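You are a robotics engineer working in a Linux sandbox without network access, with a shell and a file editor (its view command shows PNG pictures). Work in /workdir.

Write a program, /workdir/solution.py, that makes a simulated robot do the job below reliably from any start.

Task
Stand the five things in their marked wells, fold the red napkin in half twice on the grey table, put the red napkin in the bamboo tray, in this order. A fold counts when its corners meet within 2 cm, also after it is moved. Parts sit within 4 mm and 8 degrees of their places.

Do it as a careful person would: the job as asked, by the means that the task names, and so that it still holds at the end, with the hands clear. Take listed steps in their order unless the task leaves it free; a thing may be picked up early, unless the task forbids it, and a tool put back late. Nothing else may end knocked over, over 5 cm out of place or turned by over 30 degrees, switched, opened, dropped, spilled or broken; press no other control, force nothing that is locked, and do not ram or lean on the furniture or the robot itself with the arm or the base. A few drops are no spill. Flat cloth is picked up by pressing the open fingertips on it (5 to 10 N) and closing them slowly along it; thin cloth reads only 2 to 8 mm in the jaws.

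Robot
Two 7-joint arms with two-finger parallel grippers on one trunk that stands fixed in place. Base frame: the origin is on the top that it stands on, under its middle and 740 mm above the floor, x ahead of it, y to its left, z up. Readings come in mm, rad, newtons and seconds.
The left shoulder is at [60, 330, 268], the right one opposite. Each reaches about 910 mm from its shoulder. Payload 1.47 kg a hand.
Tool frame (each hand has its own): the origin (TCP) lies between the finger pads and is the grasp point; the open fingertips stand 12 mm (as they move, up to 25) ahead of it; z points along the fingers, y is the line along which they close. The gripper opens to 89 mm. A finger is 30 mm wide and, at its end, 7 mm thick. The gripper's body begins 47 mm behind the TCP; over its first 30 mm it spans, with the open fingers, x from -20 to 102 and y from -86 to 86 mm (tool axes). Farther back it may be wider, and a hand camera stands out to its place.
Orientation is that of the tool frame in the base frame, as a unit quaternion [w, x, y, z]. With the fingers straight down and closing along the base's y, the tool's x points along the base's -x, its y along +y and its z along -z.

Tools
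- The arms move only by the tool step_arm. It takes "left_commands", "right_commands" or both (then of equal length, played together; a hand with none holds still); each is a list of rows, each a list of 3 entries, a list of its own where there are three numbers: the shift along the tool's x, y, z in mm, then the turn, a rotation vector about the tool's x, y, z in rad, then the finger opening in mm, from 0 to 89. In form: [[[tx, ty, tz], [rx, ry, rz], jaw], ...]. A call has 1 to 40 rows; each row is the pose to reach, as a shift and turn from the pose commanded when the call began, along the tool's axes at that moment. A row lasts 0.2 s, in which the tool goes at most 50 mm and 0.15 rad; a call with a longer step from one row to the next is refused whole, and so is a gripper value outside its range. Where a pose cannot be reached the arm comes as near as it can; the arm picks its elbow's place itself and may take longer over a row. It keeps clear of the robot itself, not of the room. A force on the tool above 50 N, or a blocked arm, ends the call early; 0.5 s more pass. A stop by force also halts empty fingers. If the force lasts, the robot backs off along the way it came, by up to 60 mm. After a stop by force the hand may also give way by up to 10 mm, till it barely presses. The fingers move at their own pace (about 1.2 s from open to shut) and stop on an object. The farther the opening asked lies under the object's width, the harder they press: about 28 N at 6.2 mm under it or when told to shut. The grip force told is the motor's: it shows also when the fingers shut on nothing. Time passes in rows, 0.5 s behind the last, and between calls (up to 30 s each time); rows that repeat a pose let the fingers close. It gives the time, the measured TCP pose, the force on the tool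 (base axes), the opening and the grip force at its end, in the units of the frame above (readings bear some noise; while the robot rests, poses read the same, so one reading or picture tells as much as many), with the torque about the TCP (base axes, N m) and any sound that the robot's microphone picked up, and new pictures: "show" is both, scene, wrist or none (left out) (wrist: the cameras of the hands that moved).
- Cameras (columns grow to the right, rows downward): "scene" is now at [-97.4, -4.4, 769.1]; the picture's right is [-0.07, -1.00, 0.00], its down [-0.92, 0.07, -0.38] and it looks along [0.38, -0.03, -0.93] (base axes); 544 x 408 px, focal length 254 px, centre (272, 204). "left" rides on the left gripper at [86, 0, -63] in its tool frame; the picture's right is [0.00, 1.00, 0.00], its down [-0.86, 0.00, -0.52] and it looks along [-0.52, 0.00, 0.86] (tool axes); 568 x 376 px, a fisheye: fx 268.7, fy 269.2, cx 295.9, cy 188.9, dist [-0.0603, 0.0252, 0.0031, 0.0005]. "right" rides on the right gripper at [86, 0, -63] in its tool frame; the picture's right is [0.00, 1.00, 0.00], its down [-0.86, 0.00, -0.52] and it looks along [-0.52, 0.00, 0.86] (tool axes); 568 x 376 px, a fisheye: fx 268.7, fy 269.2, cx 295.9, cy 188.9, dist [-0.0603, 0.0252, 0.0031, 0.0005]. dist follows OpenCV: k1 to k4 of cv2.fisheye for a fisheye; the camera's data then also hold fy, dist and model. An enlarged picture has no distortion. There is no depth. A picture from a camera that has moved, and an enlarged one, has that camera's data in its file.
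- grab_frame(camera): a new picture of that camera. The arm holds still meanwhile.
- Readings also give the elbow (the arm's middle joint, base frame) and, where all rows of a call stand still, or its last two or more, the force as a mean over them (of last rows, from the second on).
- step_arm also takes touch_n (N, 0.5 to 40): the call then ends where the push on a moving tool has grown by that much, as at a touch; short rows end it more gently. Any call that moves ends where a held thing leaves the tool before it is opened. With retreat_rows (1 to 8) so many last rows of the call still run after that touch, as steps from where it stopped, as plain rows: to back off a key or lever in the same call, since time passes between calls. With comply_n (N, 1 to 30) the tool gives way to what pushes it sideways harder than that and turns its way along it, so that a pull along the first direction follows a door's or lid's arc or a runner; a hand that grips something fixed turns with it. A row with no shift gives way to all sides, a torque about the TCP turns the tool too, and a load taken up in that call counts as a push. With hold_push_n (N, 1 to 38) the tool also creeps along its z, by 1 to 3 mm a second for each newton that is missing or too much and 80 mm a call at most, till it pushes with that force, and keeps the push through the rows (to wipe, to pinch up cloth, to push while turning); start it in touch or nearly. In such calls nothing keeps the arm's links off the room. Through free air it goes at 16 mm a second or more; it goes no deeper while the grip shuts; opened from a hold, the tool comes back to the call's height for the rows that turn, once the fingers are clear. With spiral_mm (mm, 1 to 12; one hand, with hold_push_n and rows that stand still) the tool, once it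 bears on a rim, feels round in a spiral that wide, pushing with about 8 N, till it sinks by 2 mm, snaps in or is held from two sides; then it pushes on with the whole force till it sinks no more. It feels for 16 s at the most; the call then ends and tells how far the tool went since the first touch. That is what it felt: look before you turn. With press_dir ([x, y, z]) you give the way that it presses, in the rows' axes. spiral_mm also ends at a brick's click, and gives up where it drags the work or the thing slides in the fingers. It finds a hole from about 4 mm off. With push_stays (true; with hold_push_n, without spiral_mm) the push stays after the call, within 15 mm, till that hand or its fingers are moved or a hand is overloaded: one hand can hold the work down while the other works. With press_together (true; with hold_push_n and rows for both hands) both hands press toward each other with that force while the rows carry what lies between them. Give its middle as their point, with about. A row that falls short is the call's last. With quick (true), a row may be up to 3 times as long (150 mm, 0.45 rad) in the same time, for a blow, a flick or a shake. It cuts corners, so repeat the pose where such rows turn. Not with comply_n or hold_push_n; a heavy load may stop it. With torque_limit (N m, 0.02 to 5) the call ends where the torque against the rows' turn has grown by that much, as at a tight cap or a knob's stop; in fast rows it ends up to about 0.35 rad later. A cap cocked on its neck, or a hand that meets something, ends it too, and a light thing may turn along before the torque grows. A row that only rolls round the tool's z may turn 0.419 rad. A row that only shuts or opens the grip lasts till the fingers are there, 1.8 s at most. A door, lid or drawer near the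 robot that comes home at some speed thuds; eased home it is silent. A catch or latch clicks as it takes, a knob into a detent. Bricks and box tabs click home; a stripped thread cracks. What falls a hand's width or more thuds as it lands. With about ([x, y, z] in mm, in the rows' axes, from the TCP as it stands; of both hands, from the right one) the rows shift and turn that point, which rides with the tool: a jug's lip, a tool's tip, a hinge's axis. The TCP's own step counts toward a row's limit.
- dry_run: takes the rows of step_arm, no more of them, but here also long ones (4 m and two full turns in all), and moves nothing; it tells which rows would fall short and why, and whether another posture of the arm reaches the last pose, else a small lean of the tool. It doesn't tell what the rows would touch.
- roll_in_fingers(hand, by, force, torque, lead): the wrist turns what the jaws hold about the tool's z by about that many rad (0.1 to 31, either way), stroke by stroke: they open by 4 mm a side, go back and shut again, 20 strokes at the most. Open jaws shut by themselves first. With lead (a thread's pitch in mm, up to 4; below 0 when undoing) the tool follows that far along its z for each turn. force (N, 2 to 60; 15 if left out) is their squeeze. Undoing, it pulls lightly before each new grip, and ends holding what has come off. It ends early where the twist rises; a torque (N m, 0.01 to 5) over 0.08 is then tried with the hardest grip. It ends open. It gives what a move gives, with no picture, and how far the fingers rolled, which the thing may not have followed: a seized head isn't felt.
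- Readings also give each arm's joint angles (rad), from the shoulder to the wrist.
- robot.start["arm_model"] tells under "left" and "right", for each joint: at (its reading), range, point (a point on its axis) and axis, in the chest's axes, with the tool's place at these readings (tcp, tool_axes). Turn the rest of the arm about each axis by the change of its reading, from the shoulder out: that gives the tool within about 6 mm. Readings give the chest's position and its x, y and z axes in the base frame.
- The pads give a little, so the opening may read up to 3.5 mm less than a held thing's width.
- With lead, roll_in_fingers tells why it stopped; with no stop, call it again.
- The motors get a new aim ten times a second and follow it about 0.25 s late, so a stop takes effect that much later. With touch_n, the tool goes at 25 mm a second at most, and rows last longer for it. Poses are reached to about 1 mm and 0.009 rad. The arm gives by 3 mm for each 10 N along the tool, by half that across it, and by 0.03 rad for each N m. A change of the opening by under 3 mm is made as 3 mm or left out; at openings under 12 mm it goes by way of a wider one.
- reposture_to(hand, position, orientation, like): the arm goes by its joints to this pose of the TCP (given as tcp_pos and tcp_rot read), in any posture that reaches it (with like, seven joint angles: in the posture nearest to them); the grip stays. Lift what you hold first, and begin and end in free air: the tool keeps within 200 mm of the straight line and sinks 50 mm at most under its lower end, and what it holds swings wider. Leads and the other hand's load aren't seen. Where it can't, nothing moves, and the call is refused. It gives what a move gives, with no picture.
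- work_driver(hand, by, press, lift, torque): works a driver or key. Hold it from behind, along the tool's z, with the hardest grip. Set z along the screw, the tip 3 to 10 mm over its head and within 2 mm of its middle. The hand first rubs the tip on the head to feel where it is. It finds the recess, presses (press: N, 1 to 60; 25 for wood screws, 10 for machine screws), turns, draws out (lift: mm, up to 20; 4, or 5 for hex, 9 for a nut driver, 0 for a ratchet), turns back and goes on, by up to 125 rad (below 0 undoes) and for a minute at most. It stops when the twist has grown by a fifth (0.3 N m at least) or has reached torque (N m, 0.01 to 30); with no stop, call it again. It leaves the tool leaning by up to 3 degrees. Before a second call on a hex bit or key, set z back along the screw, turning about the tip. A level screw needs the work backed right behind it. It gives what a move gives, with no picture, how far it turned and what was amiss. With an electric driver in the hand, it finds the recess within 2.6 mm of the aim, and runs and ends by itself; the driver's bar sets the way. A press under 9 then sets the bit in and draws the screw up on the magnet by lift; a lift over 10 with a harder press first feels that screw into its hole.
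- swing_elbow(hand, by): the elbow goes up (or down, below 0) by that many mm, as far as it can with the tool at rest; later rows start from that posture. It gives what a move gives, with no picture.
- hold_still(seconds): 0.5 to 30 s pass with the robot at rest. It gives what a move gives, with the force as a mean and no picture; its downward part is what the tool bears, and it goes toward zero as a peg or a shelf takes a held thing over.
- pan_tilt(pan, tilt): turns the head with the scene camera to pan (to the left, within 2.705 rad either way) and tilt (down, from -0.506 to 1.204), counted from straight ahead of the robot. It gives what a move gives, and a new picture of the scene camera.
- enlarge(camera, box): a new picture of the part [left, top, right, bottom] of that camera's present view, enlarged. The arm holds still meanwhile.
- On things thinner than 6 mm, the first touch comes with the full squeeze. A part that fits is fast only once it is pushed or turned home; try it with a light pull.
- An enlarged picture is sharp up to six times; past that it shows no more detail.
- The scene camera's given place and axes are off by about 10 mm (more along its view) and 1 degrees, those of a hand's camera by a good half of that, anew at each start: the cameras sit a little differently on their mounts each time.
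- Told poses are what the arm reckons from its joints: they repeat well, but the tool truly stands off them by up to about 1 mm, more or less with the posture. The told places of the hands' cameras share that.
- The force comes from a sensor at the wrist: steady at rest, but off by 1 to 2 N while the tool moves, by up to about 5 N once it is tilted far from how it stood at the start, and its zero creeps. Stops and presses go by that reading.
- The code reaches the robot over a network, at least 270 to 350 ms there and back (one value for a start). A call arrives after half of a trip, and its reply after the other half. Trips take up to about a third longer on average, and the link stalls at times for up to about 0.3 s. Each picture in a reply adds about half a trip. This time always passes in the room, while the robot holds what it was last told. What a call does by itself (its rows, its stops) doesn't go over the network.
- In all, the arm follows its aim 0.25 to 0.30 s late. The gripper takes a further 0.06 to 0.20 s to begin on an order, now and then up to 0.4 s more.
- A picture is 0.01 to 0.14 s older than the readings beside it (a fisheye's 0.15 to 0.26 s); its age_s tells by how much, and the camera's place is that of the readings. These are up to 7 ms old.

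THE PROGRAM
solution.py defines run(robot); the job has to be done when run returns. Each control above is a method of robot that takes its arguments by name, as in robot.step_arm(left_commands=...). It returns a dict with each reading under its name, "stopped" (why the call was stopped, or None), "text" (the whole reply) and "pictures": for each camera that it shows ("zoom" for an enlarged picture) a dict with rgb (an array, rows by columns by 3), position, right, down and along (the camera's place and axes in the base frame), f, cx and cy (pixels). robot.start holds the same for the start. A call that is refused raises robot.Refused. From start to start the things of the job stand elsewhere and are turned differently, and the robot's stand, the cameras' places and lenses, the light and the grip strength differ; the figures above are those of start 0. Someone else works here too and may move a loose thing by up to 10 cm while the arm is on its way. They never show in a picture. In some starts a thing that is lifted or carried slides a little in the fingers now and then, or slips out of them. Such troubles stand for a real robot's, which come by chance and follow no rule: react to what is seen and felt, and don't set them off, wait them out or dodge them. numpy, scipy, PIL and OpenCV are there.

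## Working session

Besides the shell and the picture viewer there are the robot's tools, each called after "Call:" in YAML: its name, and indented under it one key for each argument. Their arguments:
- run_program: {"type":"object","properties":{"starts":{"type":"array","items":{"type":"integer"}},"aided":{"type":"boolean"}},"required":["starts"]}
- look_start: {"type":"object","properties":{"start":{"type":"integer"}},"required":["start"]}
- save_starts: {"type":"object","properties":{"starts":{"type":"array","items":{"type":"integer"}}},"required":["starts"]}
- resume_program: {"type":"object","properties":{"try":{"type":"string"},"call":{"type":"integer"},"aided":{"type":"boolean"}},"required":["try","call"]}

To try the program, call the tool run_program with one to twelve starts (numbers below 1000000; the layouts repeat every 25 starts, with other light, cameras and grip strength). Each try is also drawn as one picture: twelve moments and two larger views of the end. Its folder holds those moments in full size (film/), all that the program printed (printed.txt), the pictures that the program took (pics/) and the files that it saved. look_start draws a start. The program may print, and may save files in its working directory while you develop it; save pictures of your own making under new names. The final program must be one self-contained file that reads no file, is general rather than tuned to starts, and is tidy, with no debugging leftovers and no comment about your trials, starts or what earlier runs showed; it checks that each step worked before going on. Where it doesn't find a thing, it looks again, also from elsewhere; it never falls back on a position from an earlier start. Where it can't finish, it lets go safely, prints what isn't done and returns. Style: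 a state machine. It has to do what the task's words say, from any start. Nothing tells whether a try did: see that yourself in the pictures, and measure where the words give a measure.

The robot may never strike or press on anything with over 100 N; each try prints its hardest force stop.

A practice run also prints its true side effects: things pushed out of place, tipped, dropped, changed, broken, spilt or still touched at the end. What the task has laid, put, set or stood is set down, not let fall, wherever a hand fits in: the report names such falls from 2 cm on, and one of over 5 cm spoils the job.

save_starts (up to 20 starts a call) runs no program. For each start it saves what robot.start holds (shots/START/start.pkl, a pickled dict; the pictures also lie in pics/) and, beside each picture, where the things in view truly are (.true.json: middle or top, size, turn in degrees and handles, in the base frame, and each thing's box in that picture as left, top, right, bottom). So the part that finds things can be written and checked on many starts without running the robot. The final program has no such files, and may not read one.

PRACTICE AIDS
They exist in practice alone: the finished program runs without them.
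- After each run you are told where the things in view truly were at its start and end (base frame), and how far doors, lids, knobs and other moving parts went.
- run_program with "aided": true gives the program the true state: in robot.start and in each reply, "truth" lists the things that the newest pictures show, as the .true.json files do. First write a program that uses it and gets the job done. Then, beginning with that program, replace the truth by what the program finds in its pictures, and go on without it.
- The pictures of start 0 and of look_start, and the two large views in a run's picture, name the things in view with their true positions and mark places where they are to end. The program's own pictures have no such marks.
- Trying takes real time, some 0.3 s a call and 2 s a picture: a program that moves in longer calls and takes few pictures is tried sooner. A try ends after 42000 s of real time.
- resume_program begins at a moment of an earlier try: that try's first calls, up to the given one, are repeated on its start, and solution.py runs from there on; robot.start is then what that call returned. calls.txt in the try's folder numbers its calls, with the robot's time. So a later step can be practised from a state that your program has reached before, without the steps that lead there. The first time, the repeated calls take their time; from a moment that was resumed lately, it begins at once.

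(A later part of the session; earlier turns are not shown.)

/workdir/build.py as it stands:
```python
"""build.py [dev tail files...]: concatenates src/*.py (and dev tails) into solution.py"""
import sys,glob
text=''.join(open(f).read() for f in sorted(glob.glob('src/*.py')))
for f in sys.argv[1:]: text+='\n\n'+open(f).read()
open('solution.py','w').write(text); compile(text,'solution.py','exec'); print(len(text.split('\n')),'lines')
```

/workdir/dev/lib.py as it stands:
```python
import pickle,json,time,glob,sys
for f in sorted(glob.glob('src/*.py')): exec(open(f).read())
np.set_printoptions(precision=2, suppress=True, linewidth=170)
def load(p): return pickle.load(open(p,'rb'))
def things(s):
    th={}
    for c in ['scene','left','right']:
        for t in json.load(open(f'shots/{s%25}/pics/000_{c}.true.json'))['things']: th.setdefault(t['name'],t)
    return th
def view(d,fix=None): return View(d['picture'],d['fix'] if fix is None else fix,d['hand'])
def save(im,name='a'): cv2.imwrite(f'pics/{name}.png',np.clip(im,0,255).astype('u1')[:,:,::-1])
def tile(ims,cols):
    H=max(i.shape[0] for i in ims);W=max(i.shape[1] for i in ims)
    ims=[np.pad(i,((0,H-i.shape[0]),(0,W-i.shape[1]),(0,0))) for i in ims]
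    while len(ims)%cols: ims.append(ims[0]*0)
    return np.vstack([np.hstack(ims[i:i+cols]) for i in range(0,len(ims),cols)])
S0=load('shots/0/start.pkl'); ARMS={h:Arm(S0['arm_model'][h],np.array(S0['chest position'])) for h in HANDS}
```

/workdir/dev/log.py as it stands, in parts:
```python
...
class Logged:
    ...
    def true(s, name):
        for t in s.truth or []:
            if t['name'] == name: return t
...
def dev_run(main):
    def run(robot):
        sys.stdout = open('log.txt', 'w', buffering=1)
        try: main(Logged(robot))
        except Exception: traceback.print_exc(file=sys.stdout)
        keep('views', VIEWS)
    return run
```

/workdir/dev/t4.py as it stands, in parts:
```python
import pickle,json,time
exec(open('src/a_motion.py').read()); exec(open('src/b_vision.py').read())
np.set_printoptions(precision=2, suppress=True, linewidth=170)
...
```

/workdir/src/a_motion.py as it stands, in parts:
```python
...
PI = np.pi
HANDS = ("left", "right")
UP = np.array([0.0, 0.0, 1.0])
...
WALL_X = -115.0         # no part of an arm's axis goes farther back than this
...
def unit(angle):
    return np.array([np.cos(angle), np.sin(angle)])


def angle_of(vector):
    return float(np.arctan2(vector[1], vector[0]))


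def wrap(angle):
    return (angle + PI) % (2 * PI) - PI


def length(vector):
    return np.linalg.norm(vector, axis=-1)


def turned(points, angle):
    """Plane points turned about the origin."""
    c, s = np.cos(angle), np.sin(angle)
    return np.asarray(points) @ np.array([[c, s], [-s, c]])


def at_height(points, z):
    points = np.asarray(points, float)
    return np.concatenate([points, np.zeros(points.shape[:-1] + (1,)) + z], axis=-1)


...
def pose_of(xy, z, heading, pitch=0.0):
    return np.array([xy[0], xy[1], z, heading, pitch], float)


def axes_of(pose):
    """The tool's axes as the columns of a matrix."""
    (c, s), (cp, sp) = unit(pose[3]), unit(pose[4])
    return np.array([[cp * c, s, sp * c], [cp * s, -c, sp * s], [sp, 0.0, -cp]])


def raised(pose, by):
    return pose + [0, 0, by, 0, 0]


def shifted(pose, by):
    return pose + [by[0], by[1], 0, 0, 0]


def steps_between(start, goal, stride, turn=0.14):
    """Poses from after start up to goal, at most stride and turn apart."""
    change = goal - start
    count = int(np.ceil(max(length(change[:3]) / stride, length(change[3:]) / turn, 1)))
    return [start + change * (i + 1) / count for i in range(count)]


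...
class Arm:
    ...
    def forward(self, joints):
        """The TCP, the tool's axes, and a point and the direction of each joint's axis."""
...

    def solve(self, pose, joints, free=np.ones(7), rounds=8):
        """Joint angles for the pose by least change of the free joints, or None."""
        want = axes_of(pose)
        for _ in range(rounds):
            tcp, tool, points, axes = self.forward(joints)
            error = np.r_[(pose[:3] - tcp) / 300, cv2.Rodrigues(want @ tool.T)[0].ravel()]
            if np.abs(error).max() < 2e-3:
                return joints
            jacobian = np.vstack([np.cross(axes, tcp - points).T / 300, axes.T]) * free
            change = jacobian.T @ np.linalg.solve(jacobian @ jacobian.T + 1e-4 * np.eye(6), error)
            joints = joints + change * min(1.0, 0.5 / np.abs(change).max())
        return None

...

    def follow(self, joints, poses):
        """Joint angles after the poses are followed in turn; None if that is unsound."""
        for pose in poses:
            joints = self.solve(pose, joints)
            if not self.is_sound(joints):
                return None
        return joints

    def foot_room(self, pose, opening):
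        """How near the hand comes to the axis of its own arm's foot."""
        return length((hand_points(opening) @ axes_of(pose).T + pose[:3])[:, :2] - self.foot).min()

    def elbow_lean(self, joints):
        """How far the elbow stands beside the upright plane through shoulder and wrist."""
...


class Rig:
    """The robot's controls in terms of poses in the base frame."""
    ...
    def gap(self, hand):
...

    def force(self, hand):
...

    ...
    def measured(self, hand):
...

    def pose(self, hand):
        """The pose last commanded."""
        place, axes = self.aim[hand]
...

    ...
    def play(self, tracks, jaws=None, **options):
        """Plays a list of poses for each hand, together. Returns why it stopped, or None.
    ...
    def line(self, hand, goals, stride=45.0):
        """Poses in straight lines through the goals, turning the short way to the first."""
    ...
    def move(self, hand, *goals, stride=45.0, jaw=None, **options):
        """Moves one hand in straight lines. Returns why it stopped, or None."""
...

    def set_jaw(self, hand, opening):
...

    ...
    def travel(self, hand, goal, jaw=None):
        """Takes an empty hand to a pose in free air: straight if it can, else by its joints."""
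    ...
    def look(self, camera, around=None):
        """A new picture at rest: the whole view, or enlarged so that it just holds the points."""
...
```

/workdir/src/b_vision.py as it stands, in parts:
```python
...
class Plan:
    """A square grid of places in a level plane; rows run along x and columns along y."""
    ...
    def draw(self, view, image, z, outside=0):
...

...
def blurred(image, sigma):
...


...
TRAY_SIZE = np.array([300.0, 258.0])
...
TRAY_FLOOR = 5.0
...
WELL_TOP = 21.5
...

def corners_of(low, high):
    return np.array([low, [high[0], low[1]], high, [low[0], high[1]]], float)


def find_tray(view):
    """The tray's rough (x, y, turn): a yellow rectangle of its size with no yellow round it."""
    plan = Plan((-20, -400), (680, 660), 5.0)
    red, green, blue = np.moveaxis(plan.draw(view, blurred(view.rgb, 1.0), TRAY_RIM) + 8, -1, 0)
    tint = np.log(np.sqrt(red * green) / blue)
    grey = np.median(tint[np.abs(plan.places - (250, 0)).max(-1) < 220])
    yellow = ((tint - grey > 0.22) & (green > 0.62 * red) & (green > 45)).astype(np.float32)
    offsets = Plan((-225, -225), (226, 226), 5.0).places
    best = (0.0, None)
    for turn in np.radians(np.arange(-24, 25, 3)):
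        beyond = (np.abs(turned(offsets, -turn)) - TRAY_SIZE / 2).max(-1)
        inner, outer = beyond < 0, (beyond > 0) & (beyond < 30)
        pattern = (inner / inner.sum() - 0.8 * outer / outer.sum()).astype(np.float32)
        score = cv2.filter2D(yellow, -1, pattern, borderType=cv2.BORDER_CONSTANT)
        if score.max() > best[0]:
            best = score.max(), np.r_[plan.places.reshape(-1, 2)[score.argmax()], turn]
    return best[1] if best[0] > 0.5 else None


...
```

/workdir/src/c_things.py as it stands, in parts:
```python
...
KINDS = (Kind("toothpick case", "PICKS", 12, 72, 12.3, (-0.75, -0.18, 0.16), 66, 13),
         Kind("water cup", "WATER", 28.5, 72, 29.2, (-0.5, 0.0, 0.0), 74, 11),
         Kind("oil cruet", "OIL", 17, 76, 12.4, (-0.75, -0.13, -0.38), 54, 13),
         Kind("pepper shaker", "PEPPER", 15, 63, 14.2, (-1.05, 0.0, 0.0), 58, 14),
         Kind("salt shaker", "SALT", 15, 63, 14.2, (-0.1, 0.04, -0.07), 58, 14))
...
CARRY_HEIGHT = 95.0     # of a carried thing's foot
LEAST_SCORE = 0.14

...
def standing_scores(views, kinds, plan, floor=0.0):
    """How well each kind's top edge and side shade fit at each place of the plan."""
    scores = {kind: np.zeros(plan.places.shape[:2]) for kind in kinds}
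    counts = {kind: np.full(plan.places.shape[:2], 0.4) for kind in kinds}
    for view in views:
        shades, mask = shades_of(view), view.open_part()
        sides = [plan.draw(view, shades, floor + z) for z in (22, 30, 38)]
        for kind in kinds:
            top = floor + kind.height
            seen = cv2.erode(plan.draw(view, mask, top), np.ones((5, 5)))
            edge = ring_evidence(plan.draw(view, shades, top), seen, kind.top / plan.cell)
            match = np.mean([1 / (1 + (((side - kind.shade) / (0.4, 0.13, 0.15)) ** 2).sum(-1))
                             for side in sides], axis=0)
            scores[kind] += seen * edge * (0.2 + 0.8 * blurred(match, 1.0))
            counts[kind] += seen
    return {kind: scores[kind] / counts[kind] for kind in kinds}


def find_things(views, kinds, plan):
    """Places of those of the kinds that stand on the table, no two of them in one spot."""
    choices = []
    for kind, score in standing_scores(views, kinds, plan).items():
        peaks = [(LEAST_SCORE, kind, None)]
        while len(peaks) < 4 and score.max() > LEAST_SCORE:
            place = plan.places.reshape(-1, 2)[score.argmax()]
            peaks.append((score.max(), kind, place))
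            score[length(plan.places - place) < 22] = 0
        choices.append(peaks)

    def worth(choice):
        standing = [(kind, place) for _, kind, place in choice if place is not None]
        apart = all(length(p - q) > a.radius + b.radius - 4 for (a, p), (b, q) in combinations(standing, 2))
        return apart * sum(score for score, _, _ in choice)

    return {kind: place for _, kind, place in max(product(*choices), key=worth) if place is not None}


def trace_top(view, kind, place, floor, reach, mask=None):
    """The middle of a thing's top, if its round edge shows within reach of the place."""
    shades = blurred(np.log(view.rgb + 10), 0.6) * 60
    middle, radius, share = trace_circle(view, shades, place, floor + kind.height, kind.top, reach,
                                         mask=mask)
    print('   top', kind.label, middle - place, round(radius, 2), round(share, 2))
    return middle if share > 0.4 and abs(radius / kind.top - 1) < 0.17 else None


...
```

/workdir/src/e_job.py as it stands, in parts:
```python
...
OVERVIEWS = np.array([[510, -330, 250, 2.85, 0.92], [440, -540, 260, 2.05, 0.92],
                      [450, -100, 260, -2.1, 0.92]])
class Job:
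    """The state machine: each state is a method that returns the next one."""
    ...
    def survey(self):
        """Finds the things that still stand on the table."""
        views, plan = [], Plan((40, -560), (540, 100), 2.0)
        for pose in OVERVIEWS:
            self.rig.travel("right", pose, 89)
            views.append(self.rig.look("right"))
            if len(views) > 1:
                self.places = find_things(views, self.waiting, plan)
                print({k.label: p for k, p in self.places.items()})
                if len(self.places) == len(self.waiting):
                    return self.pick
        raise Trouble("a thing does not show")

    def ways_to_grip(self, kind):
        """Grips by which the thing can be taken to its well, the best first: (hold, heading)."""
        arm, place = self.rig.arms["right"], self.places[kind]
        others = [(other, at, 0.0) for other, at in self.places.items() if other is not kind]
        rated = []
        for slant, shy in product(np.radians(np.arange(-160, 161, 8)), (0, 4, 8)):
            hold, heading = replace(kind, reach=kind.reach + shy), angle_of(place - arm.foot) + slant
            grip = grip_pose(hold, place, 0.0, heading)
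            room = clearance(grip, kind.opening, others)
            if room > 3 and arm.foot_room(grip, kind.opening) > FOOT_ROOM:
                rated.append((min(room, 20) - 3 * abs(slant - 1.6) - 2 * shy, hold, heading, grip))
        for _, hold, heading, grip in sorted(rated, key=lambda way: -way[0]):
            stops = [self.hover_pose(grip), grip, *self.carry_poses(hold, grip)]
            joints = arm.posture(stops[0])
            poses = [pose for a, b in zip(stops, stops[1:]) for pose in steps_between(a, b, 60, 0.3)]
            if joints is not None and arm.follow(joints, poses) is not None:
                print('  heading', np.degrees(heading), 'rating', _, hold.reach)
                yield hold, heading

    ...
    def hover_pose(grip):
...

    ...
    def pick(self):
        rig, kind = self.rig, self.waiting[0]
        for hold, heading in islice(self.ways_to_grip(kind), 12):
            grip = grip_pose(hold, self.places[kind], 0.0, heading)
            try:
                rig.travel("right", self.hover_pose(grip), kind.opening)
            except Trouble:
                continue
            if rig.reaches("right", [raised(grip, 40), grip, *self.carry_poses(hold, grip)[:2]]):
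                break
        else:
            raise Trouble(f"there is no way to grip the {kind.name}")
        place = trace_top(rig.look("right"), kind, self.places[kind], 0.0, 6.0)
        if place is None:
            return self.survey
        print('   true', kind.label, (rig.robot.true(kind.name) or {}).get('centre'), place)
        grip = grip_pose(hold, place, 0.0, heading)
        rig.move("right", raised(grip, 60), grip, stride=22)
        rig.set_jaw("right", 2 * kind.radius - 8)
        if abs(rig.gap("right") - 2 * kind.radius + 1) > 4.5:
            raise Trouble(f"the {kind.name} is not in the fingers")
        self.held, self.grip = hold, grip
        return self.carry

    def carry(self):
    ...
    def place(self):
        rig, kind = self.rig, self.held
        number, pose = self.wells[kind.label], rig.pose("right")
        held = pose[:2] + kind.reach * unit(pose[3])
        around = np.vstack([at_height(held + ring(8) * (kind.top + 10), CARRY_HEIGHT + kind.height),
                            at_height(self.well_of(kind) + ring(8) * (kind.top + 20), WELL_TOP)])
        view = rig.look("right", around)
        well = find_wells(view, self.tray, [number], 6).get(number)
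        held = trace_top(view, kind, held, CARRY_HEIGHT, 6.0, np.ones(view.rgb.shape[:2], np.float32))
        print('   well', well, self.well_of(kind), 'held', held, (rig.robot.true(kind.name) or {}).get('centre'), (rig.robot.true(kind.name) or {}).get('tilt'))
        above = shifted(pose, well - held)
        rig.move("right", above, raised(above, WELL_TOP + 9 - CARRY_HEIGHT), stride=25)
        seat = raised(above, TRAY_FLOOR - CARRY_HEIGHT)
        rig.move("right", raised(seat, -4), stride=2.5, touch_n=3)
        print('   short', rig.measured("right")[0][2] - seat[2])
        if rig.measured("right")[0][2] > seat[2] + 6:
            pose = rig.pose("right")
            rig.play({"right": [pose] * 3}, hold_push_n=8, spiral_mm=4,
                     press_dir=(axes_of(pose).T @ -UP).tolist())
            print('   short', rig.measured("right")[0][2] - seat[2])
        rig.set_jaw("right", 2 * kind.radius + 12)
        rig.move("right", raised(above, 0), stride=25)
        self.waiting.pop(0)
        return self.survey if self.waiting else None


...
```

View /workdir/pics/a.png

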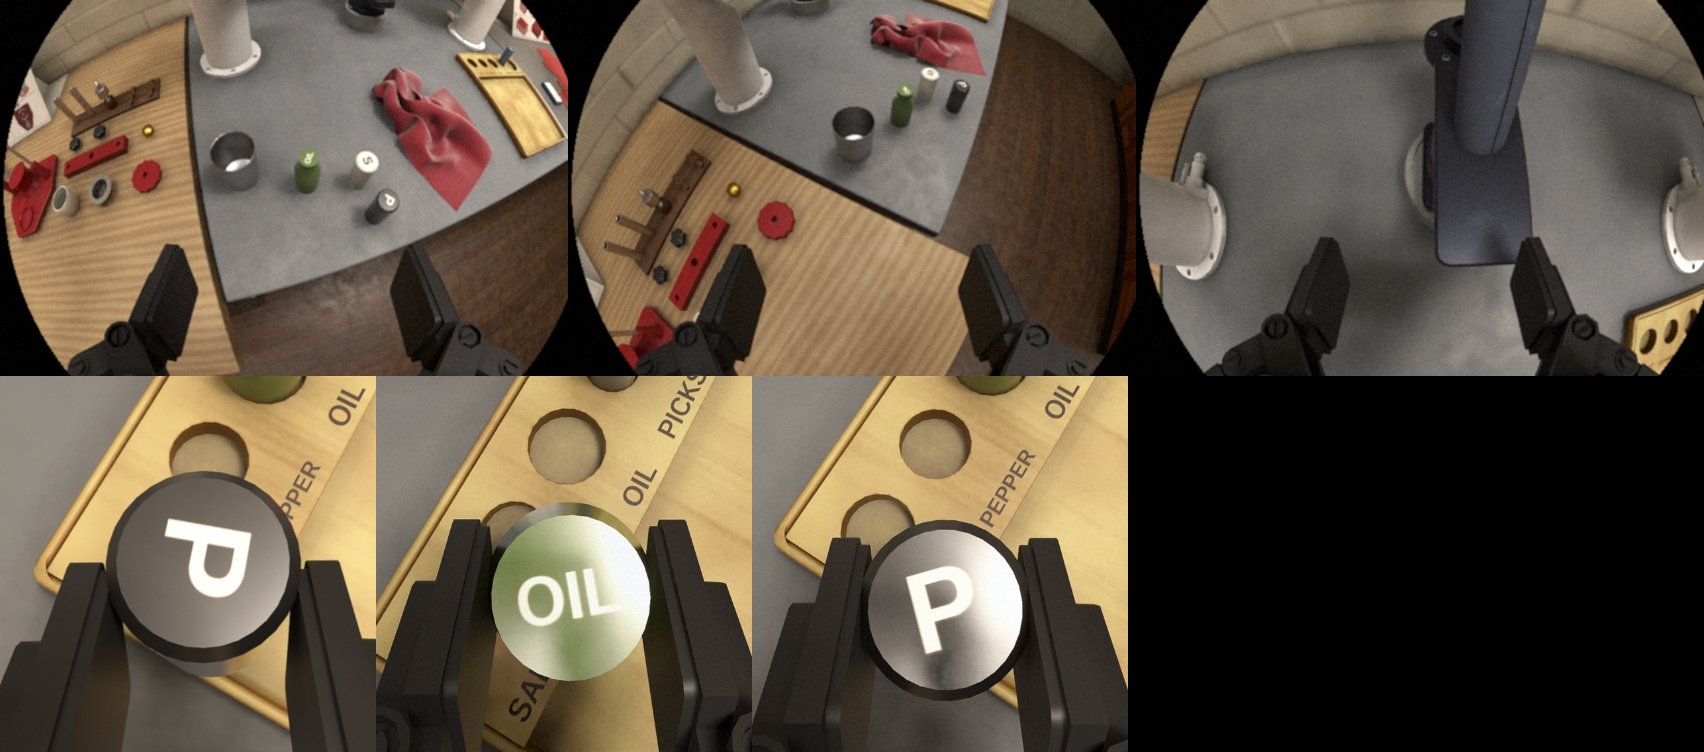

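```bash
cd /workdir && python3 - <<'E'
p='src/a_motion.py'; s=open(p).read()
a=s.index('    def solve(self'); b=s.index('    def follow(self')
s=s[:a]+'''    def solve(self, pose, joints, free=np.ones(7), rounds=10):
        """Joint angles for the pose by least change of the free joints, or None."""
        want, usable = axes_of(pose), free
        for _ in range(rounds):
            tcp, tool, points, axes = self.forward(joints)
            error = np.r_[(pose[:3] - tcp) / 300, cv2.Rodrigues(want @ tool.T)[0].ravel()]
            if np.abs(error).max() < 2e-3:
                return joints
            jacobian = np.vstack([np.cross(axes, tcp - points).T / 300, axes.T]) * usable
            change = jacobian.T @ np.linalg.solve(jacobian @ jacobian.T + 1e-4 * np.eye(6), error)
            wanted = joints + change * min(1.0, 0.5 / np.abs(change).max())
            joints = np.clip(wanted, self.low + 0.05, self.high - 0.05)
            usable = free if np.all(joints == wanted) and usable.all() else 1.0 * (joints == wanted) * free
        return None

    def is_sound(self, joints):
        """Whether there is such a posture and its elbow is off the wall."""
        return joints is not None and self.forward(joints)[2][2:5, 0].min() > WALL_X

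    def posture(self, pose):
        """Joint angles for the pose with the elbow as straight up as it can be, or None."""
        wrist = pose[:3] - 247 * axes_of(pose)[:, 2]
        bearing, side = angle_of(wrist[:2] - self.foot), np.sign(self.axes[0, 2])
        seed = np.array([side * bearing, 0, 0, 2.0, 0, 1.1, side * wrap(bearing - pose[3])])
        joints = self.solve(pose, seed, np.array([1, 1, 0, 1, 1, 1, 1]), 30)
        joints = self.solve(pose, seed, rounds=30) if joints is None else joints
        return joints if self.is_sound(joints) else None

'''+s[b:]
s=s.replace("usable = free if np.all(joints == wanted) and usable.all() else 1.0 * (joints == wanted) * free","usable = usable * (joints == wanted)")
open(p,'w').write(s)
E
python3 - <<'E'
exec(open('dev/lib.py').read())
a=ARMS['right']
for salt in ([89.,-233],[157,-276],[178,-387]):
  salt=np.array(salt); b=angle_of(salt-a.foot)
  for sl in np.radians((120,136,144,152,160,168,176,-168,-152,-136)):
    h=b+sl; g=pose_of(salt-14*unit(h),58,h,.8); hv=Job.hover_pose(g); q=a.posture(hv)
    f=None if q is None else a.follow(q,steps_between(hv,g,30))
    print(round(sl*57.3),round(a.foot_room(g,48)),q,None if f is None else round(a.elbow_lean(f)))
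pl=Plan((40,-560),(540,100),2.)
V=load('runs/014_start23/views.pkl'); vs=[view(d) for d in V[-3:-1]]
sc=standing_scores(vs,KINDS,pl); print(sc[KINDS[1]].max(),sc[KINDS[1]][length(pl.places-[330,-355])<6].max())
E
```

```text
120 67 [ 0.55 -0.37  0.    2.8   0.23  1.49 -2.93] 2
136 71 [ 0.75 -0.3   0.    2.74  0.17  1.49 -2.99] 5
144 74 [ 0.88 -0.28 -0.03  2.72  0.14  1.49 -3.  ] 12
152 78 [ 1.11 -0.26 -0.17  2.7   0.08  1.49 -3.  ] 20
160 82 [ 1.36 -0.26 -0.32  2.69  0.03  1.49 -3.  ] 27
168 86 [ 1.59 -0.26 -0.46  2.68 -0.02  1.49 -3.  ] 35
176 89 [ 1.81 -0.27 -0.58  2.67 -0.08  1.5  -3.  ] 42
-168 86 [ 0.96 -0.26  0.46  2.68  0.02  1.49  3.  ] 35
-152 78 [ 1.44 -0.26  0.17  2.7  -0.08  1.49  3.  ] 20
-136 71 [ 1.8  -0.3   0.    2.74 -0.17  1.49  2.99] 5
120 77 [-0.19 -0.34  0.    2.77  0.25  1.48 -2.92] 1
136 80 [-0.   -0.27  0.    2.71  0.19  1.48 -2.98] 3
144 83 [ 0.09 -0.24  0.    2.69  0.15  1.48 -3.  ] 10
152 87 [ 0.35 -0.23 -0.17  2.67  0.1   1.48 -3.  ] 18
160 91 [ 0.62 -0.22 -0.34  2.66  0.04  1.49 -3.  ] 26
168 95 [ 0.88 -0.23 -0.51  2.65 -0.02  1.49 -3.  ] 34
176 99 [ 1.12 -0.24 -0.66  2.64 -0.08  1.5  -3.  ] 42
-168 95 [ 0.13 -0.23  0.51  2.65  0.02  1.49  3.  ] 34
-152 87 [ 0.66 -0.23  0.17  2.67 -0.1   1.48  3.  ] 18
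-136 80 [ 1.02 -0.27  0.    2.71 -0.19  1.48  2.98] 3
120 97 [-1.11 -0.28  0.    2.73  0.28  1.46 -2.89] 1
136 100 [-0.93 -0.21  0.    2.66  0.21  1.47 -2.96] 0
144 103 [-0.84 -0.18  0.    2.63  0.17  1.48 -2.99] 6
152 107 [-0.61 -0.16 -0.14  2.61  0.12  1.48 -3.  ] 14
160 111 [-0.25 -0.16 -0.42  2.59  0.05  1.49 -3.  ] 23
168 115 [ 0.09 -0.17 -0.67  2.58 -0.01  1.49 -3.  ] 32
176 118 [ 0.37 -0.19 -0.86  2.57 -0.08  1.5  -3.  ] 41
-168 115 [-0.99 -0.17  0.67  2.58  0.01  1.49  3.  ] 32
-152 107 [-0.29 -0.16  0.14  2.61 -0.12  1.48  3.  ] 15
-136 100 [ 0.03 -0.21  0.    2.66 -0.21  1.47  2.96] 0
0.31497909428366666 0.29639796011129066
```

```bash
cd /workdir && cat > dev/t6.py <<'E'
exec(open('dev/lib.py').read())
pl=Plan((40,-560),(540,100),2.)
free=(length(pl.places)>125)&(length(pl.places-[60,-330])>80)
R={k.label:[] for k in KINDS}
for run in sorted(sum([glob.glob(f'runs/{r}_start*') for r in sys.argv[1:]],[])):
    s=int(run.split('start')[1]); T=things(s); V=[d for d in load(run+'/views.pkl') if d['tag']=='survey']
    vs=[view(d) for d in V[:2]]; sc=standing_scores(vs,KINDS,pl)
    far=np.all([length(pl.places-T[k.name]['centre'][:2])>k.radius+10 for k in KINDS],0)&free
    for k in KINDS:
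        c=np.array(T[k.name]['centre'][:2]); S=sc[k]; near=np.where(length(pl.places-c)<12,S,0)
        oth=max(S[length(pl.places-T[o.name]['centre'][:2])<o.radius+10].max() for o in KINDS if o is not k)
        R[k.label].append([near.max(),S[far].max(),oth,length(pl.places.reshape(-1,2)[near.argmax()]-c)])
for k,r in R.items():
    r=np.array(r); print(k,'true',r[:,0].min().round(2),np.median(r[:,0]).round(2),'bg',r[:,1].max().round(2),'other',r[:,2].max().round(2),'ratio',(r[:,0]/r[:,1]).min().round(2),(r[:,0]/r[:,2]).min().round(2),'err',r[:,3].round(0))
E
python3 dev/t6.py 012 014
```

```text
PICKS true 0.29 0.36 bg 0.19 other 0.19 ratio 2.09 1.66 err [5. 1. 4. 1. 3. 1. 6. 6. 1. 2.]
WATER true 0.29 0.46 bg 0.2 other 0.15 ratio 1.99 2.08 err [1. 2. 1. 2. 3. 2. 3. 4. 2. 2.]
OIL true 0.25 0.3 bg 0.18 other 0.18 ratio 1.49 1.65 err [1. 2. 3. 4. 1. 2. 3. 2. 4. 1.]
PEPPER true 0.33 0.41 bg 0.19 other 0.25 ratio 2.42 1.53 err [2. 1. 1. 2. 2. 2. 5. 4. 2. 3.]
SALT true 0.44 0.58 bg 0.29 other 0.24 ratio 2.06 2.44 err [5. 4. 1. 2. 5. 4. 1. 2. 1. 1.]
```

```bash
cd /workdir && python3 - <<'E'
p='src/c_things.py'; s=open(p).read()
s=s.replace('''            scores[kind] += seen * edge * (0.2 + 0.8 * blurred(match, 1.0))
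            counts[kind] += seen
    return {kind: scores[kind] / counts[kind] for kind in kinds}''','''            fit = cv2.dilate(edge * (0.2 + 0.8 * blurred(match, 1.0)), np.ones((2, 2)))
            scores[kind] += seen * np.log(np.maximum(fit, 0.02))
            counts[kind] += seen
    return {kind: np.exp(scores[kind] / counts[kind]) for kind in kinds}''')
s=s.replace("scores = {kind: np.zeros(plan.places.shape[:2]) for kind in kinds}","scores = {kind: np.full(plan.places.shape[:2], 0.3 * np.log(0.1)) for kind in kinds}").replace("shape[:2], 0.4)","shape[:2], 0.3)")
s=s.replace("fit = cv2.dilate(edge * (0.2 + 0.8 * blurred(match, 1.0)), np.ones((2, 2)))","fit = blurred(edge * (0.2 + 0.8 * match), 0.6)")
open(p,'w').write(s)
E
python3 dev/t6.py 012 014
```

```text
PICKS true 0.27 0.33 bg 0.21 other 0.19 ratio 1.74 1.45 err [5. 1. 4. 1. 3. 1. 6. 6. 1. 2.]
WATER true 0.27 0.42 bg 0.22 other 0.16 ratio 1.67 1.91 err [1. 2. 1. 2. 1. 2. 3. 4. 2. 2.]
OIL true 0.23 0.28 bg 0.19 other 0.18 ratio 1.25 1.58 err [1. 2. 3. 5. 1. 2. 3. 2. 4. 1.]
PEPPER true 0.31 0.38 bg 0.2 other 0.25 ratio 2.05 1.44 err [2. 1. 1. 2. 3. 2. 7. 4. 2. 1.]
SALT true 0.4 0.51 bg 0.28 other 0.22 ratio 1.77 2.3 err [5. 4. 1. 2. 5. 4. 1. 2. 1. 1.]
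```

```bash
cd /workdir && cat >> dev/t6.py <<'E'
if 1:
  ims=[]
  for run in sorted(glob.glob('runs/014_start*'))[:4]:
    s=int(run.split('start')[1]); T=things(s); V=[d for d in load(run+'/views.pkl') if d['tag']=='survey']
    vs=[view(d) for d in V[:2]]; sc=standing_scores(vs,KINDS,pl)
    ims+=[pl.draw(vs[0],vs[0].rgb,70),pl.draw(vs[1],vs[1].rgb,70),np.stack([sc[KINDS[4]],sc[KINDS[2]],sc[KINDS[0]]],-1)*800,np.stack([sc[KINDS[1]],sc[KINDS[3]],sc[KINDS[3]]],-1)*800]
  save(tile(ims,4))
E
python3 dev/t6.py 014 >/dev/null
```

```text
(no output)
```

View /workdir/pics/a.png

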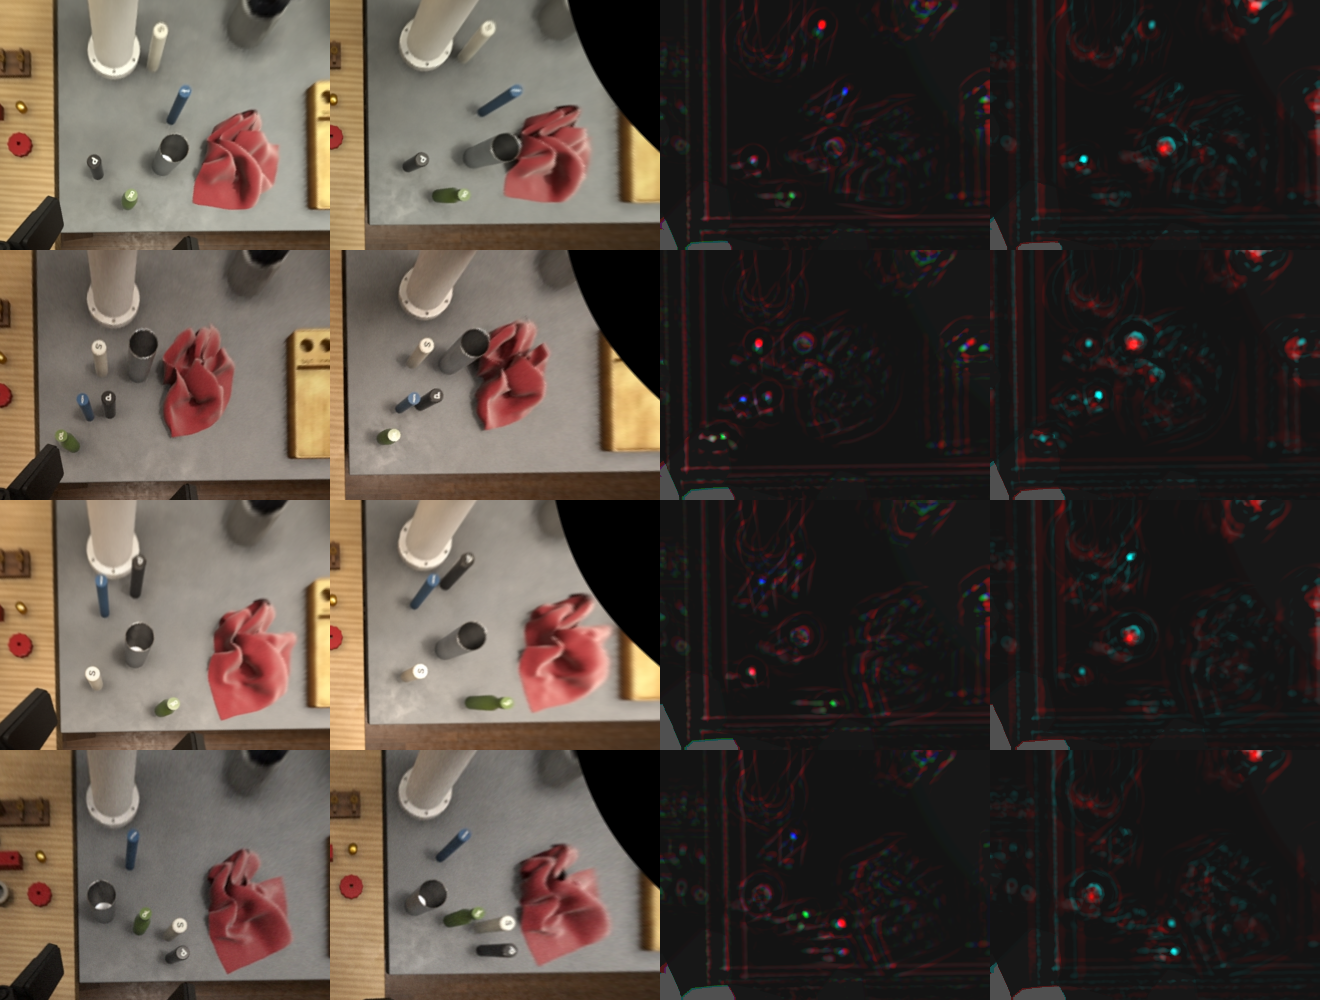

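```bash
cd /workdir && python3 - <<'E'
p='src/c_things.py'; s=open(p).read()
s=s.replace('''def find_things(views, kinds, plan):
    """Places of those of the kinds that stand on the table, no two of them in one spot."""
    choices = []
    for kind, score in standing_scores(views, kinds, plan).items():
''','''def find_things(views, kinds, plan, free):
    """Places of those of the kinds that stand on the plan's free cells, no two in one spot."""
    choices = []
    for kind, score in standing_scores(views, kinds, plan).items():
        score *= free
''').replace("LEAST_SCORE = 0.14","LEAST_SCORE = 0.15")
s=s.replace("share > 0.4 and","share > 0.55 and")
open(p,'w').write(s)
p='src/b_vision.py'; s=open(p).read()
s=s.replace('''def corners_of(low, high):''','''def beyond_tray(tray, places):
    """How far places lie outside the tray; below zero they lie within it."""
    return (np.abs(turned(places - tray[:2], -tray[2])) - TRAY_SIZE / 2).max(-1)


def corners_of(low, high):''')
s=s.replace("beyond = (np.abs(turned(offsets, -turn)) - TRAY_SIZE / 2).max(-1)","beyond = beyond_tray(np.array([0, 0, turn]), offsets)")
open(p,'w').write(s)
p='src/e_job.py'; s=open(p).read()
s=s.replace('''        for pose in OVERVIEWS:
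''','''        free = ((length(plan.places) > 120) & (beyond_tray(self.tray, plan.places) > 5)
                & (length(plan.places - self.rig.arms["right"].foot) > 75))
        for pose in OVERVIEWS:
''').replace("self.waiting, plan)","self.waiting, plan, free)")
s=s.replace("np.arange(-160, 161, 8)), (0, 4, 8))","np.arange(-176, 177, 8)), (0, 4))").replace("- 2 * shy","- 3 * shy")
s=s.replace("self.places[kind], 0.0, 6.0)","self.places[kind], 0.0, 9.0)")
s=s.replace('''        self.held, self.grip = hold, grip
''','''        self.held, self.grip = hold, grip
        self.upright = rig.measured("right")[1].T @ UP
''')
a=s.index("        above = shifted(pose, well - held)"); b=s.index("        rig.set_jaw(\"right\", 2 * kind.radius + 12)")
s=s[:a]+'''        place, axes = rig.measured("right")
        foot = axes.T @ (at_height(held, CARRY_HEIGHT + kind.height) - place) - kind.height * self.upright
        def foot_now():
            place, axes = rig.measured("right")
            return place + axes @ foot
        print('   foot', foot_now(), 'lag', place - pose[:3])
        above = shifted(pose, well - foot_now()[:2])
        low = raised(above, WELL_TOP + 8 - CARRY_HEIGHT)
        seat = raised(above, TRAY_FLOOR - CARRY_HEIGHT)
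        rig.move("right", above, low, stride=25)
        def ft(): 
            rig.reading = rig.robot.hold_still(seconds=0.5)
            return np.r_[rig.force("right"), 1000 * np.array(rig.reading["right_ft_torque"])]
        base = ft(); print('   off', foot_now()[:2] - well, foot_now()[2])
        for k in (0, 1):
            d = 2.3 * unit(number * 1.3 + k * 2.5)
            rig.move("right", shifted(low, d)); base = ft(); off = foot_now()[:2] - well
            rig.move("right", raised(shifted(low, d), -14), stride=2, touch_n=3)
            w = ft() - base
            lever = foot_now() - rig.measured("right")[0]
            t = w[3:] - np.cross(lever, w[:3])
            print('   poke', d, off, 'z', foot_now()[2].round(1), w, 'contact', np.array([-t[1], t[0]]) / w[2])
            rig.move("right", shifted(low, d))
        rig.move("right", low); ft(); print('   off', foot_now()[:2] - well)
        rig.move("right", raised(seat, -4), stride=2.5, touch_n=3)
        print('   short', rig.measured("right")[0][2] - seat[2], foot_now()[:2] - well)
'''+s[b:]
open(p,'w').write(s)
E
cat > dev/k1.py <<'E'
def nap(robot, rig):
    robot.grab_frame(camera='scene'); t = robot.true('red napkin')
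    print('   NAP', t['own_corners'], 'open', t['lies_open'], 'top', t['top_z'], t['centre'], t['size'])
    return np.array(t['own_corners'])
def pinch(rig, spots, jaw=40, push=7):
    """spots: hand -> pose (xy, heading)"""
    rig.play({h: rig.line(h, [pose_of(p[:2], 75, p[3]), pose_of(p[:2], 34, p[3])], 30) for h, p in spots.items()}, {h: jaw for h in spots})
    for h, p in spots.items():
        rig.move(h, pose_of(p[:2], 14, p[3]), stride=3, touch_n=4)
        z = rig.measured(h)[0][2]
        js = [jaw] * 2 + list(np.linspace(jaw, 0, 12)) + [0] * 2
        rig.play({h: [rig.pose(h)] * len(js)}, {h: js}, hold_push_n=push)
        print('   pinch', h, 'touch z', z, rig.measured(h)[0], 'gap', rig.gap(h))
def both(rig, goals, stride=30, **kw):
    tracks = {h: [] for h in goals}
    now = {h: rig.pose(h) for h in goals}
    for h in goals: now[h][3] = goals[h][0][3] + wrap(now[h][3] - goals[h][0][3])
    for i in range(len(next(iter(goals.values())))):
        n = max(len(steps_between(now[h], goals[h][i], stride)) for h in goals)
        for h in goals:
            tracks[h] += [now[h] + (goals[h][i] - now[h]) * (k + 1) / n for k in range(n)]; now[h] = goals[h][i]
    s = rig.play(tracks, **kw)
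    print('   both', s, [(rig.force(h), rig.gap(h)) for h in goals]); return s
def cloth(robot):
    rig = Rig(robot)
    rig.travel('right', pose_of((420, -200), 230, 2.3, .6), 40)
    c = nap(robot, rig); rig.look('right')
    ty = robot.true('taste tray')['top'][1] if robot.true('taste tray') else 270
    mid = np.array(robot.true('red napkin')['centre'][:2])
    def inside(p): return p[:2] + 27 * (mid - p[:2]) / length(mid - p[:2])
    L, R = inside(c[2]), inside(c[3])
    rig.travel('right', pose_of(R, 130, 0.0)); rig.travel('left', pose_of(L, 150, PI / 2 - 0.3), 40)
    hl, hr = PI / 2 - 0.3, 0.0
    print(rig.joints('left'), rig.joints('right'))
    pinch(rig, {'left': pose_of(L, 0, hl), 'right': pose_of(R, 0, hr)})
    y0 = ty - 129 - 40
    HL, HR = PI / 2, PI / 2
    xl, xr = 205, 455
    both(rig, {'left': [pose_of(L, 70, hl), pose_of((xl + 20, y0 - 40), 200, HL), pose_of((xl, y0 - 20), 370, HL)],
               'right': [pose_of(R, 70, hr), pose_of((xr - 20, y0 - 60), 200, HR), pose_of((xr, y0 - 20), 370, HR)]})
    nap(robot, rig); robot.enlarge(camera='scene', box=[130, 0, 430, 225])
    both(rig, {h: [pose_of((x, y0), 325, PI / 2), pose_of((x, y0 - 50), 250, PI / 2), pose_of((x, y0 - 290), 60, PI / 2), pose_of((x, y0 - 330), 33, PI / 2)] for h, x in (('left', xl), ('right', xr))})
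    nap(robot, rig)
    both(rig, {h: [rig.pose(h)] for h in HANDS}, jaws={h: 30 for h in HANDS})
    both(rig, {h: [raised(rig.pose(h), 100)] for h in HANDS})
    rig.travel('left', pose_of((330, 330), 250, 0.)); rig.travel('right', pose_of((420, -200), 250, 2.3, .6), 89)
    nap(robot, rig); rig.look('right')
_things = run
def main(robot):
    (cloth if robot.start['clock'] > 5 else _things)(robot)
run = dev_run(main)
E
python3 build.py dev/log.py dev/k1.py; tail -2 runs/014_start5/calls.txt; tail -1 runs/014_start14/calls.txt; tail -1 runs/014_start8/calls.txt
```

```text
941 lines
105 196.1 s step_arm
106 197.7 s step_arm
105 204.0 s step_arm
111 223.1 s step_arm
```

Call:
run_program:
  starts: [0,22]
  aided: true

```text
start 0: the program ran to its end; ended at 339 s after 200 calls; force stops 0; side effects: none; picture: runs/015_start0/film.png
truly, at the start (base frame, mm): salt shaker middle [89.0, -233.0, 32.0], turned -155.0 degrees; pepper shaker middle [356.0, -372.0, 32.0], turned -31.0 degrees; oil cruet middle [430.0, -299.0, 38.0], turned -31.0 degrees; toothpick case middle [225.0, -190.0, 36.0], turned 85.0 degrees; water cup middle [337.0, -213.0, 36.0], turned -119.0 degrees; red napkin middle [321.0, -45.0, 18.0], its own corners [[302.0, -93.0, 1.0], [224.0, -34.0, 17.0], [289.0, 75.0, 1.0], [430.0, -140.0, 3.0]], 32% lying open; grey table top [153.0, -15.0, 0.0], turned -90.0 degrees; taste tray top [341.0, 270.0, 5.0], turned 90.0 degrees; hand grip middle [285.0, -560.0, 6.0], turned 90.0 degrees; bamboo tray middle [301.0, 270.0, 10.0], turned 90.0 degrees; seed catcher middle [285.0, -655.0, 10.0], turned 90.0 degrees; cap nut middle [195.0, -555.0, 9.0], turned -90.0 degrees
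truly, at the end (base frame, mm): salt shaker middle [188.0, 170.0, 37.0], turned 92.0 degrees; pepper shaker middle [188.0, 216.0, 37.0], turned 9.0 degrees; oil cruet middle [187.0, 265.0, 43.0], turned -28.0 degrees; toothpick case middle [188.0, 309.0, 41.0], turned 60.0 degrees; water cup middle [188.0, 360.0, 41.0], turned -108.0 degrees; red napkin middle [321.0, -45.0, 18.0], its own corners [[302.0, -93.0, 1.0], [224.0, -34.0, 17.0], [289.0, 75.0, 1.0], [430.0, -140.0, 3.0]], 32% lying open; grey table top [153.0, -15.0, 0.0], turned -90.0 degrees; taste tray top [340.0, 270.0, 5.0], turned 90.0 degrees; bamboo tray middle [300.0, 270.0, 10.0], turned 90.0 degrees; red mailer left inner wall middle [345.0, 624.0, 2.0], turned to 0.0 degrees (shut 90.0, open 0.0); red mailer left wall top middle [345.0, 657.0, 2.0], turned to 0.0 degrees (shut 90.0, open 0.0); red mailer left outer wall middle [345.0, 691.0, 2.0], turned to -0.0 degrees (shut 90.0, open 0.0); red mailer left front ear middle [426.0, 702.0, 2.0], turned to -0.0 degrees (shut 90.0, open 0.0); sea salt tin middle [301.0, 525.0, 9.0], turned 176.0 degrees; red mailer left back ear middle [263.0, 702.0, 2.0], turned to 0.0 degrees (shut 90.0, open 0.0); red mailer middle [345.0, 810.0, 2.0], turned 90.0 degrees
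truly, parts that move: red mailer left inner wall turns from 90 (shut) to 0 (open) degrees: 0 at the start, 0 to 0 on the way, 0 at the end; red mailer left front ear turns from 90 (shut) to 0 (open) degrees: -0 at the start, -0 to -0 on the way, -0 at the end; red mailer left lid wing turns from 90 (shut) to 0 (open) degrees: 0 at the start, 0 to 0 on the way, 0 at the end; red mailer back wall turns from 90 (shut) to 0 (open) degrees: -0 at the start, -0 to -0 on the way, -0 at the end; red mailer lid turns from 90 (shut) to 0 (open) degrees: -0 at the start, -0 to -0 on the way, -0 at the end; red mailer tuck flap turns from 90 (shut) to 0 (open) degrees: -0 at the start, -0 to -0 on the way, -0 at the end; red mailer left wall top turns from 90 (shut) to 0 (open) degrees: 0 at the start, 0 to 0 on the way, 0 at the end; red mailer left outer wall turns from 90 (shut) to 0 (open) degrees: -0 at the start, -0 to -0 on the way, -0 at the end

start 22: the program ran to its end; ended at 294 s after 178 calls; force stops 0; side effects: none; picture: runs/015_start22/film.png
truly, at the start (base frame, mm): salt shaker middle [382.0, -375.0, 32.0], turned 167.0 degrees; pepper shaker middle [157.0, -276.0, 32.0], turned -29.0 degrees; oil cruet middle [449.0, -217.0, 38.0], turned -58.0 degrees; toothpick case middle [206.0, -353.0, 36.0], turned -6.0 degrees; water cup middle [317.0, -279.0, 36.0], turned -120.0 degrees; red napkin middle [314.0, -10.0, 18.0], its own corners [[270.0, -63.0, 5.0], [202.0, -6.0, 20.0], [284.0, 93.0, 1.0], [478.0, -70.0, 2.0]], 38% lying open; grey table top [153.0, -15.0, 0.0], turned -90.0 degrees; taste tray top [340.0, 270.0, 5.0], turned 90.0 degrees; spacer tube middle [85.0, -705.0, 53.0], turned 90.0 degrees; crossbar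 middle [205.0, -685.0, 9.0], turned 90.0 degrees; juice cup middle [285.0, -745.0, 20.0], turned 90.0 degrees; seed catcher middle [285.0, -655.0, 10.0], turned 90.0 degrees; press spindle middle [85.0, -650.0, 49.0], turned 90.0 degrees; spacer tube middle [85.0, -755.0, 53.0], turned 90.0 degrees; star nut middle [148.0, -675.0, 9.0], turned -90.0 degrees; star nut middle [148.0, -750.0, 9.0], turned -90.0 degrees
truly, at the end (base frame, mm): salt shaker middle [187.0, 171.0, 37.0], turned -153.0 degrees; pepper shaker middle [188.0, 215.0, 37.0], turned -96.0 degrees; oil cruet middle [186.0, 264.0, 43.0], turned -44.0 degrees; toothpick case middle [186.0, 308.0, 41.0], turned 39.0 degrees; water cup middle [186.0, 360.0, 41.0], turned -90.0 degrees; red napkin middle [314.0, -10.0, 18.0], its own corners [[270.0, -63.0, 5.0], [202.0, -6.0, 20.0], [284.0, 93.0, 1.0], [478.0, -70.0, 2.0]], 38% lying open; grey table top [153.0, -15.0, 0.0], turned -90.0 degrees; taste tray top [339.0, 269.0, 5.0], turned 90.0 degrees; bamboo tray middle [299.0, 269.0, 10.0], turned 90.0 degrees; red mailer left inner wall middle [344.0, 624.0, 2.0], turned to 0.0 degrees (shut 90.0, open 0.0); red mailer left wall top middle [344.0, 657.0, 2.0], turned to 0.0 degrees (shut 90.0, open 0.0); red mailer left outer wall middle [344.0, 691.0, 2.0], turned to -0.0 degrees (shut 90.0, open 0.0); red mailer left front ear middle [426.0, 702.0, 2.0], turned to -0.0 degrees (shut 90.0, open 0.0); sea salt tin middle [300.0, 525.0, 9.0], turned 176.0 degrees; red mailer left back ear middle [263.0, 702.0, 2.0], turned to 0.0 degrees (shut 90.0, open 0.0); red mailer middle [344.0, 810.0, 2.0], turned 90.0 degrees
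truly, parts that move: red mailer left inner wall turns from 90 (shut) to 0 (open) degrees: 0 at the start, 0 to 0 on the way, 0 at the end; red mailer left wall top turns from 90 (shut) to 0 (open) degrees: 0 at the start, 0 to 0 on the way, 0 at the end; red mailer left outer wall turns from 90 (shut) to 0 (open) degrees: -0 at the start, -0 to -0 on the way, -0 at the end; red mailer left front ear turns from 90 (shut) to 0 (open) degrees: -0 at the start, -0 to -0 on the way, -0 at the end; red mailer front wall turns from 90 (shut) to 0 (open) degrees: 0 at the start, 0 to 0 on the way, 0 at the end; red mailer lid turns from 90 (shut) to 0 (open) degrees: -0 at the start, -0 to -0 on the way, -0 at the end; red mailer left back ear turns from 90 (shut) to 0 (open) degrees: 0 at the start, 0 to 0 on the way, 0 at the end
```

Call:
resume_program:
  try: "014_start5"
  call: 106
  aided: true

```text
start 5: the program ran to its end; ended at 202 s after 2 calls; force stops 0; side effects: none; picture: runs/016_start5/film.png
truly, at the start (base frame, mm): salt shaker middle [387.0, -272.0, 32.0], turned 15.0 degrees; pepper shaker middle [179.0, -304.0, 32.0], turned 64.0 degrees; oil cruet middle [314.0, -231.0, 38.0], turned -174.0 degrees; toothpick case middle [444.0, -383.0, 36.0], turned 26.0 degrees; water cup middle [285.0, -350.0, 36.0], turned -155.0 degrees; red napkin middle [240.0, -18.0, 18.0], its own corners [[216.0, -39.0, 1.0], [161.0, 62.0, 30.0], [245.0, 92.0, 1.0], [302.0, -74.0, 1.0]], 28% lying open; grey table top [154.0, 35.0, 0.0], turned -90.0 degrees; taste tray top [340.0, 320.0, 5.0], turned 90.0 degrees; hand grip middle [286.0, -510.0, 6.0], turned 90.0 degrees; cap nut middle [196.0, -505.0, 9.0], turned -90.0 degrees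; bamboo tray middle [300.0, 320.0, 10.0], turned 90.0 degrees; seed catcher middle [285.0, -605.0, 10.0], turned 90.0 degrees; washer middle [86.0, -501.0, 17.0], turned 90.0 degrees; crossbar middle [206.0, -635.0, 9.0], turned 90.0 degrees
truly, at the end (base frame, mm): salt shaker middle [188.0, 220.0, 37.0], turned 35.0 degrees; pepper shaker middle [187.0, 266.0, 37.0], turned 65.0 degrees; oil cruet middle [187.0, 314.0, 43.0], turned -134.0 degrees; toothpick case middle [187.0, 359.0, 41.0], turned 63.0 degrees; water cup middle [187.0, 410.0, 41.0], turned -121.0 degrees; red napkin middle [240.0, -18.0, 18.0], its own corners [[216.0, -39.0, 1.0], [161.0, 62.0, 30.0], [245.0, 92.0, 1.0], [302.0, -74.0, 1.0]], 28% lying open; grey table top [154.0, 35.0, 0.0], turned -90.0 degrees; taste tray top [340.0, 320.0, 5.0], turned 90.0 degrees; red mailer left inner wall middle [344.0, 674.0, 2.0], turned to 0.0 degrees (shut 90.0, open 0.0); sea salt tin middle [301.0, 575.0, 9.0], turned 176.0 degrees; red mailer left wall top middle [344.0, 707.0, 2.0], turned to 0.0 degrees (shut 90.0, open 0.0); red mailer left outer wall middle [344.0, 741.0, 2.0], turned to -0.0 degrees (shut 90.0, open 0.0); red mailer left front ear middle [426.0, 752.0, 2.0], turned to -0.0 degrees (shut 90.0, open 0.0); red mailer left back ear middle [263.0, 752.0, 2.0], turned to 0.0 degrees (shut 90.0, open 0.0); red mailer middle [344.0, 860.0, 2.0], turned 90.0 degrees; red mailer front wall middle [427.0, 860.0, 2.0], turned to 0.0 degrees (shut 90.0, open 0.0)
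truly, parts that move: red mailer left inner wall turns from 90 (shut) to 0 (open) degrees: 0 at the start, 0 to 0 on the way, 0 at the end; red mailer left outer wall turns from 90 (shut) to 0 (open) degrees: -0 at the start, -0 to -0 on the way, -0 at the end; red mailer left front ear turns from 90 (shut) to 0 (open) degrees: -0 at the start, -0 to -0 on the way, -0 at the end; red mailer left lid wing turns from 90 (shut) to 0 (open) degrees: 0 at the start, 0 to 0 on the way, 0 at the end; red mailer lid turns from 90 (shut) to 0 (open) degrees: -0 at the start, -0 to -0 on the way, -0 at the end; red mailer tuck flap turns from 90 (shut) to 0 (open) degrees: -0 at the start, -0 to -0 on the way, -0 at the end; red mailer left wall top turns from 90 (shut) to 0 (open) degrees: 0 at the start, 0 to 0 on the way, 0 at the end; red mailer front wall turns from 90 (shut) to 0 (open) degrees: 0 at the start, 0 to 0 on the way, 0 at the end
```

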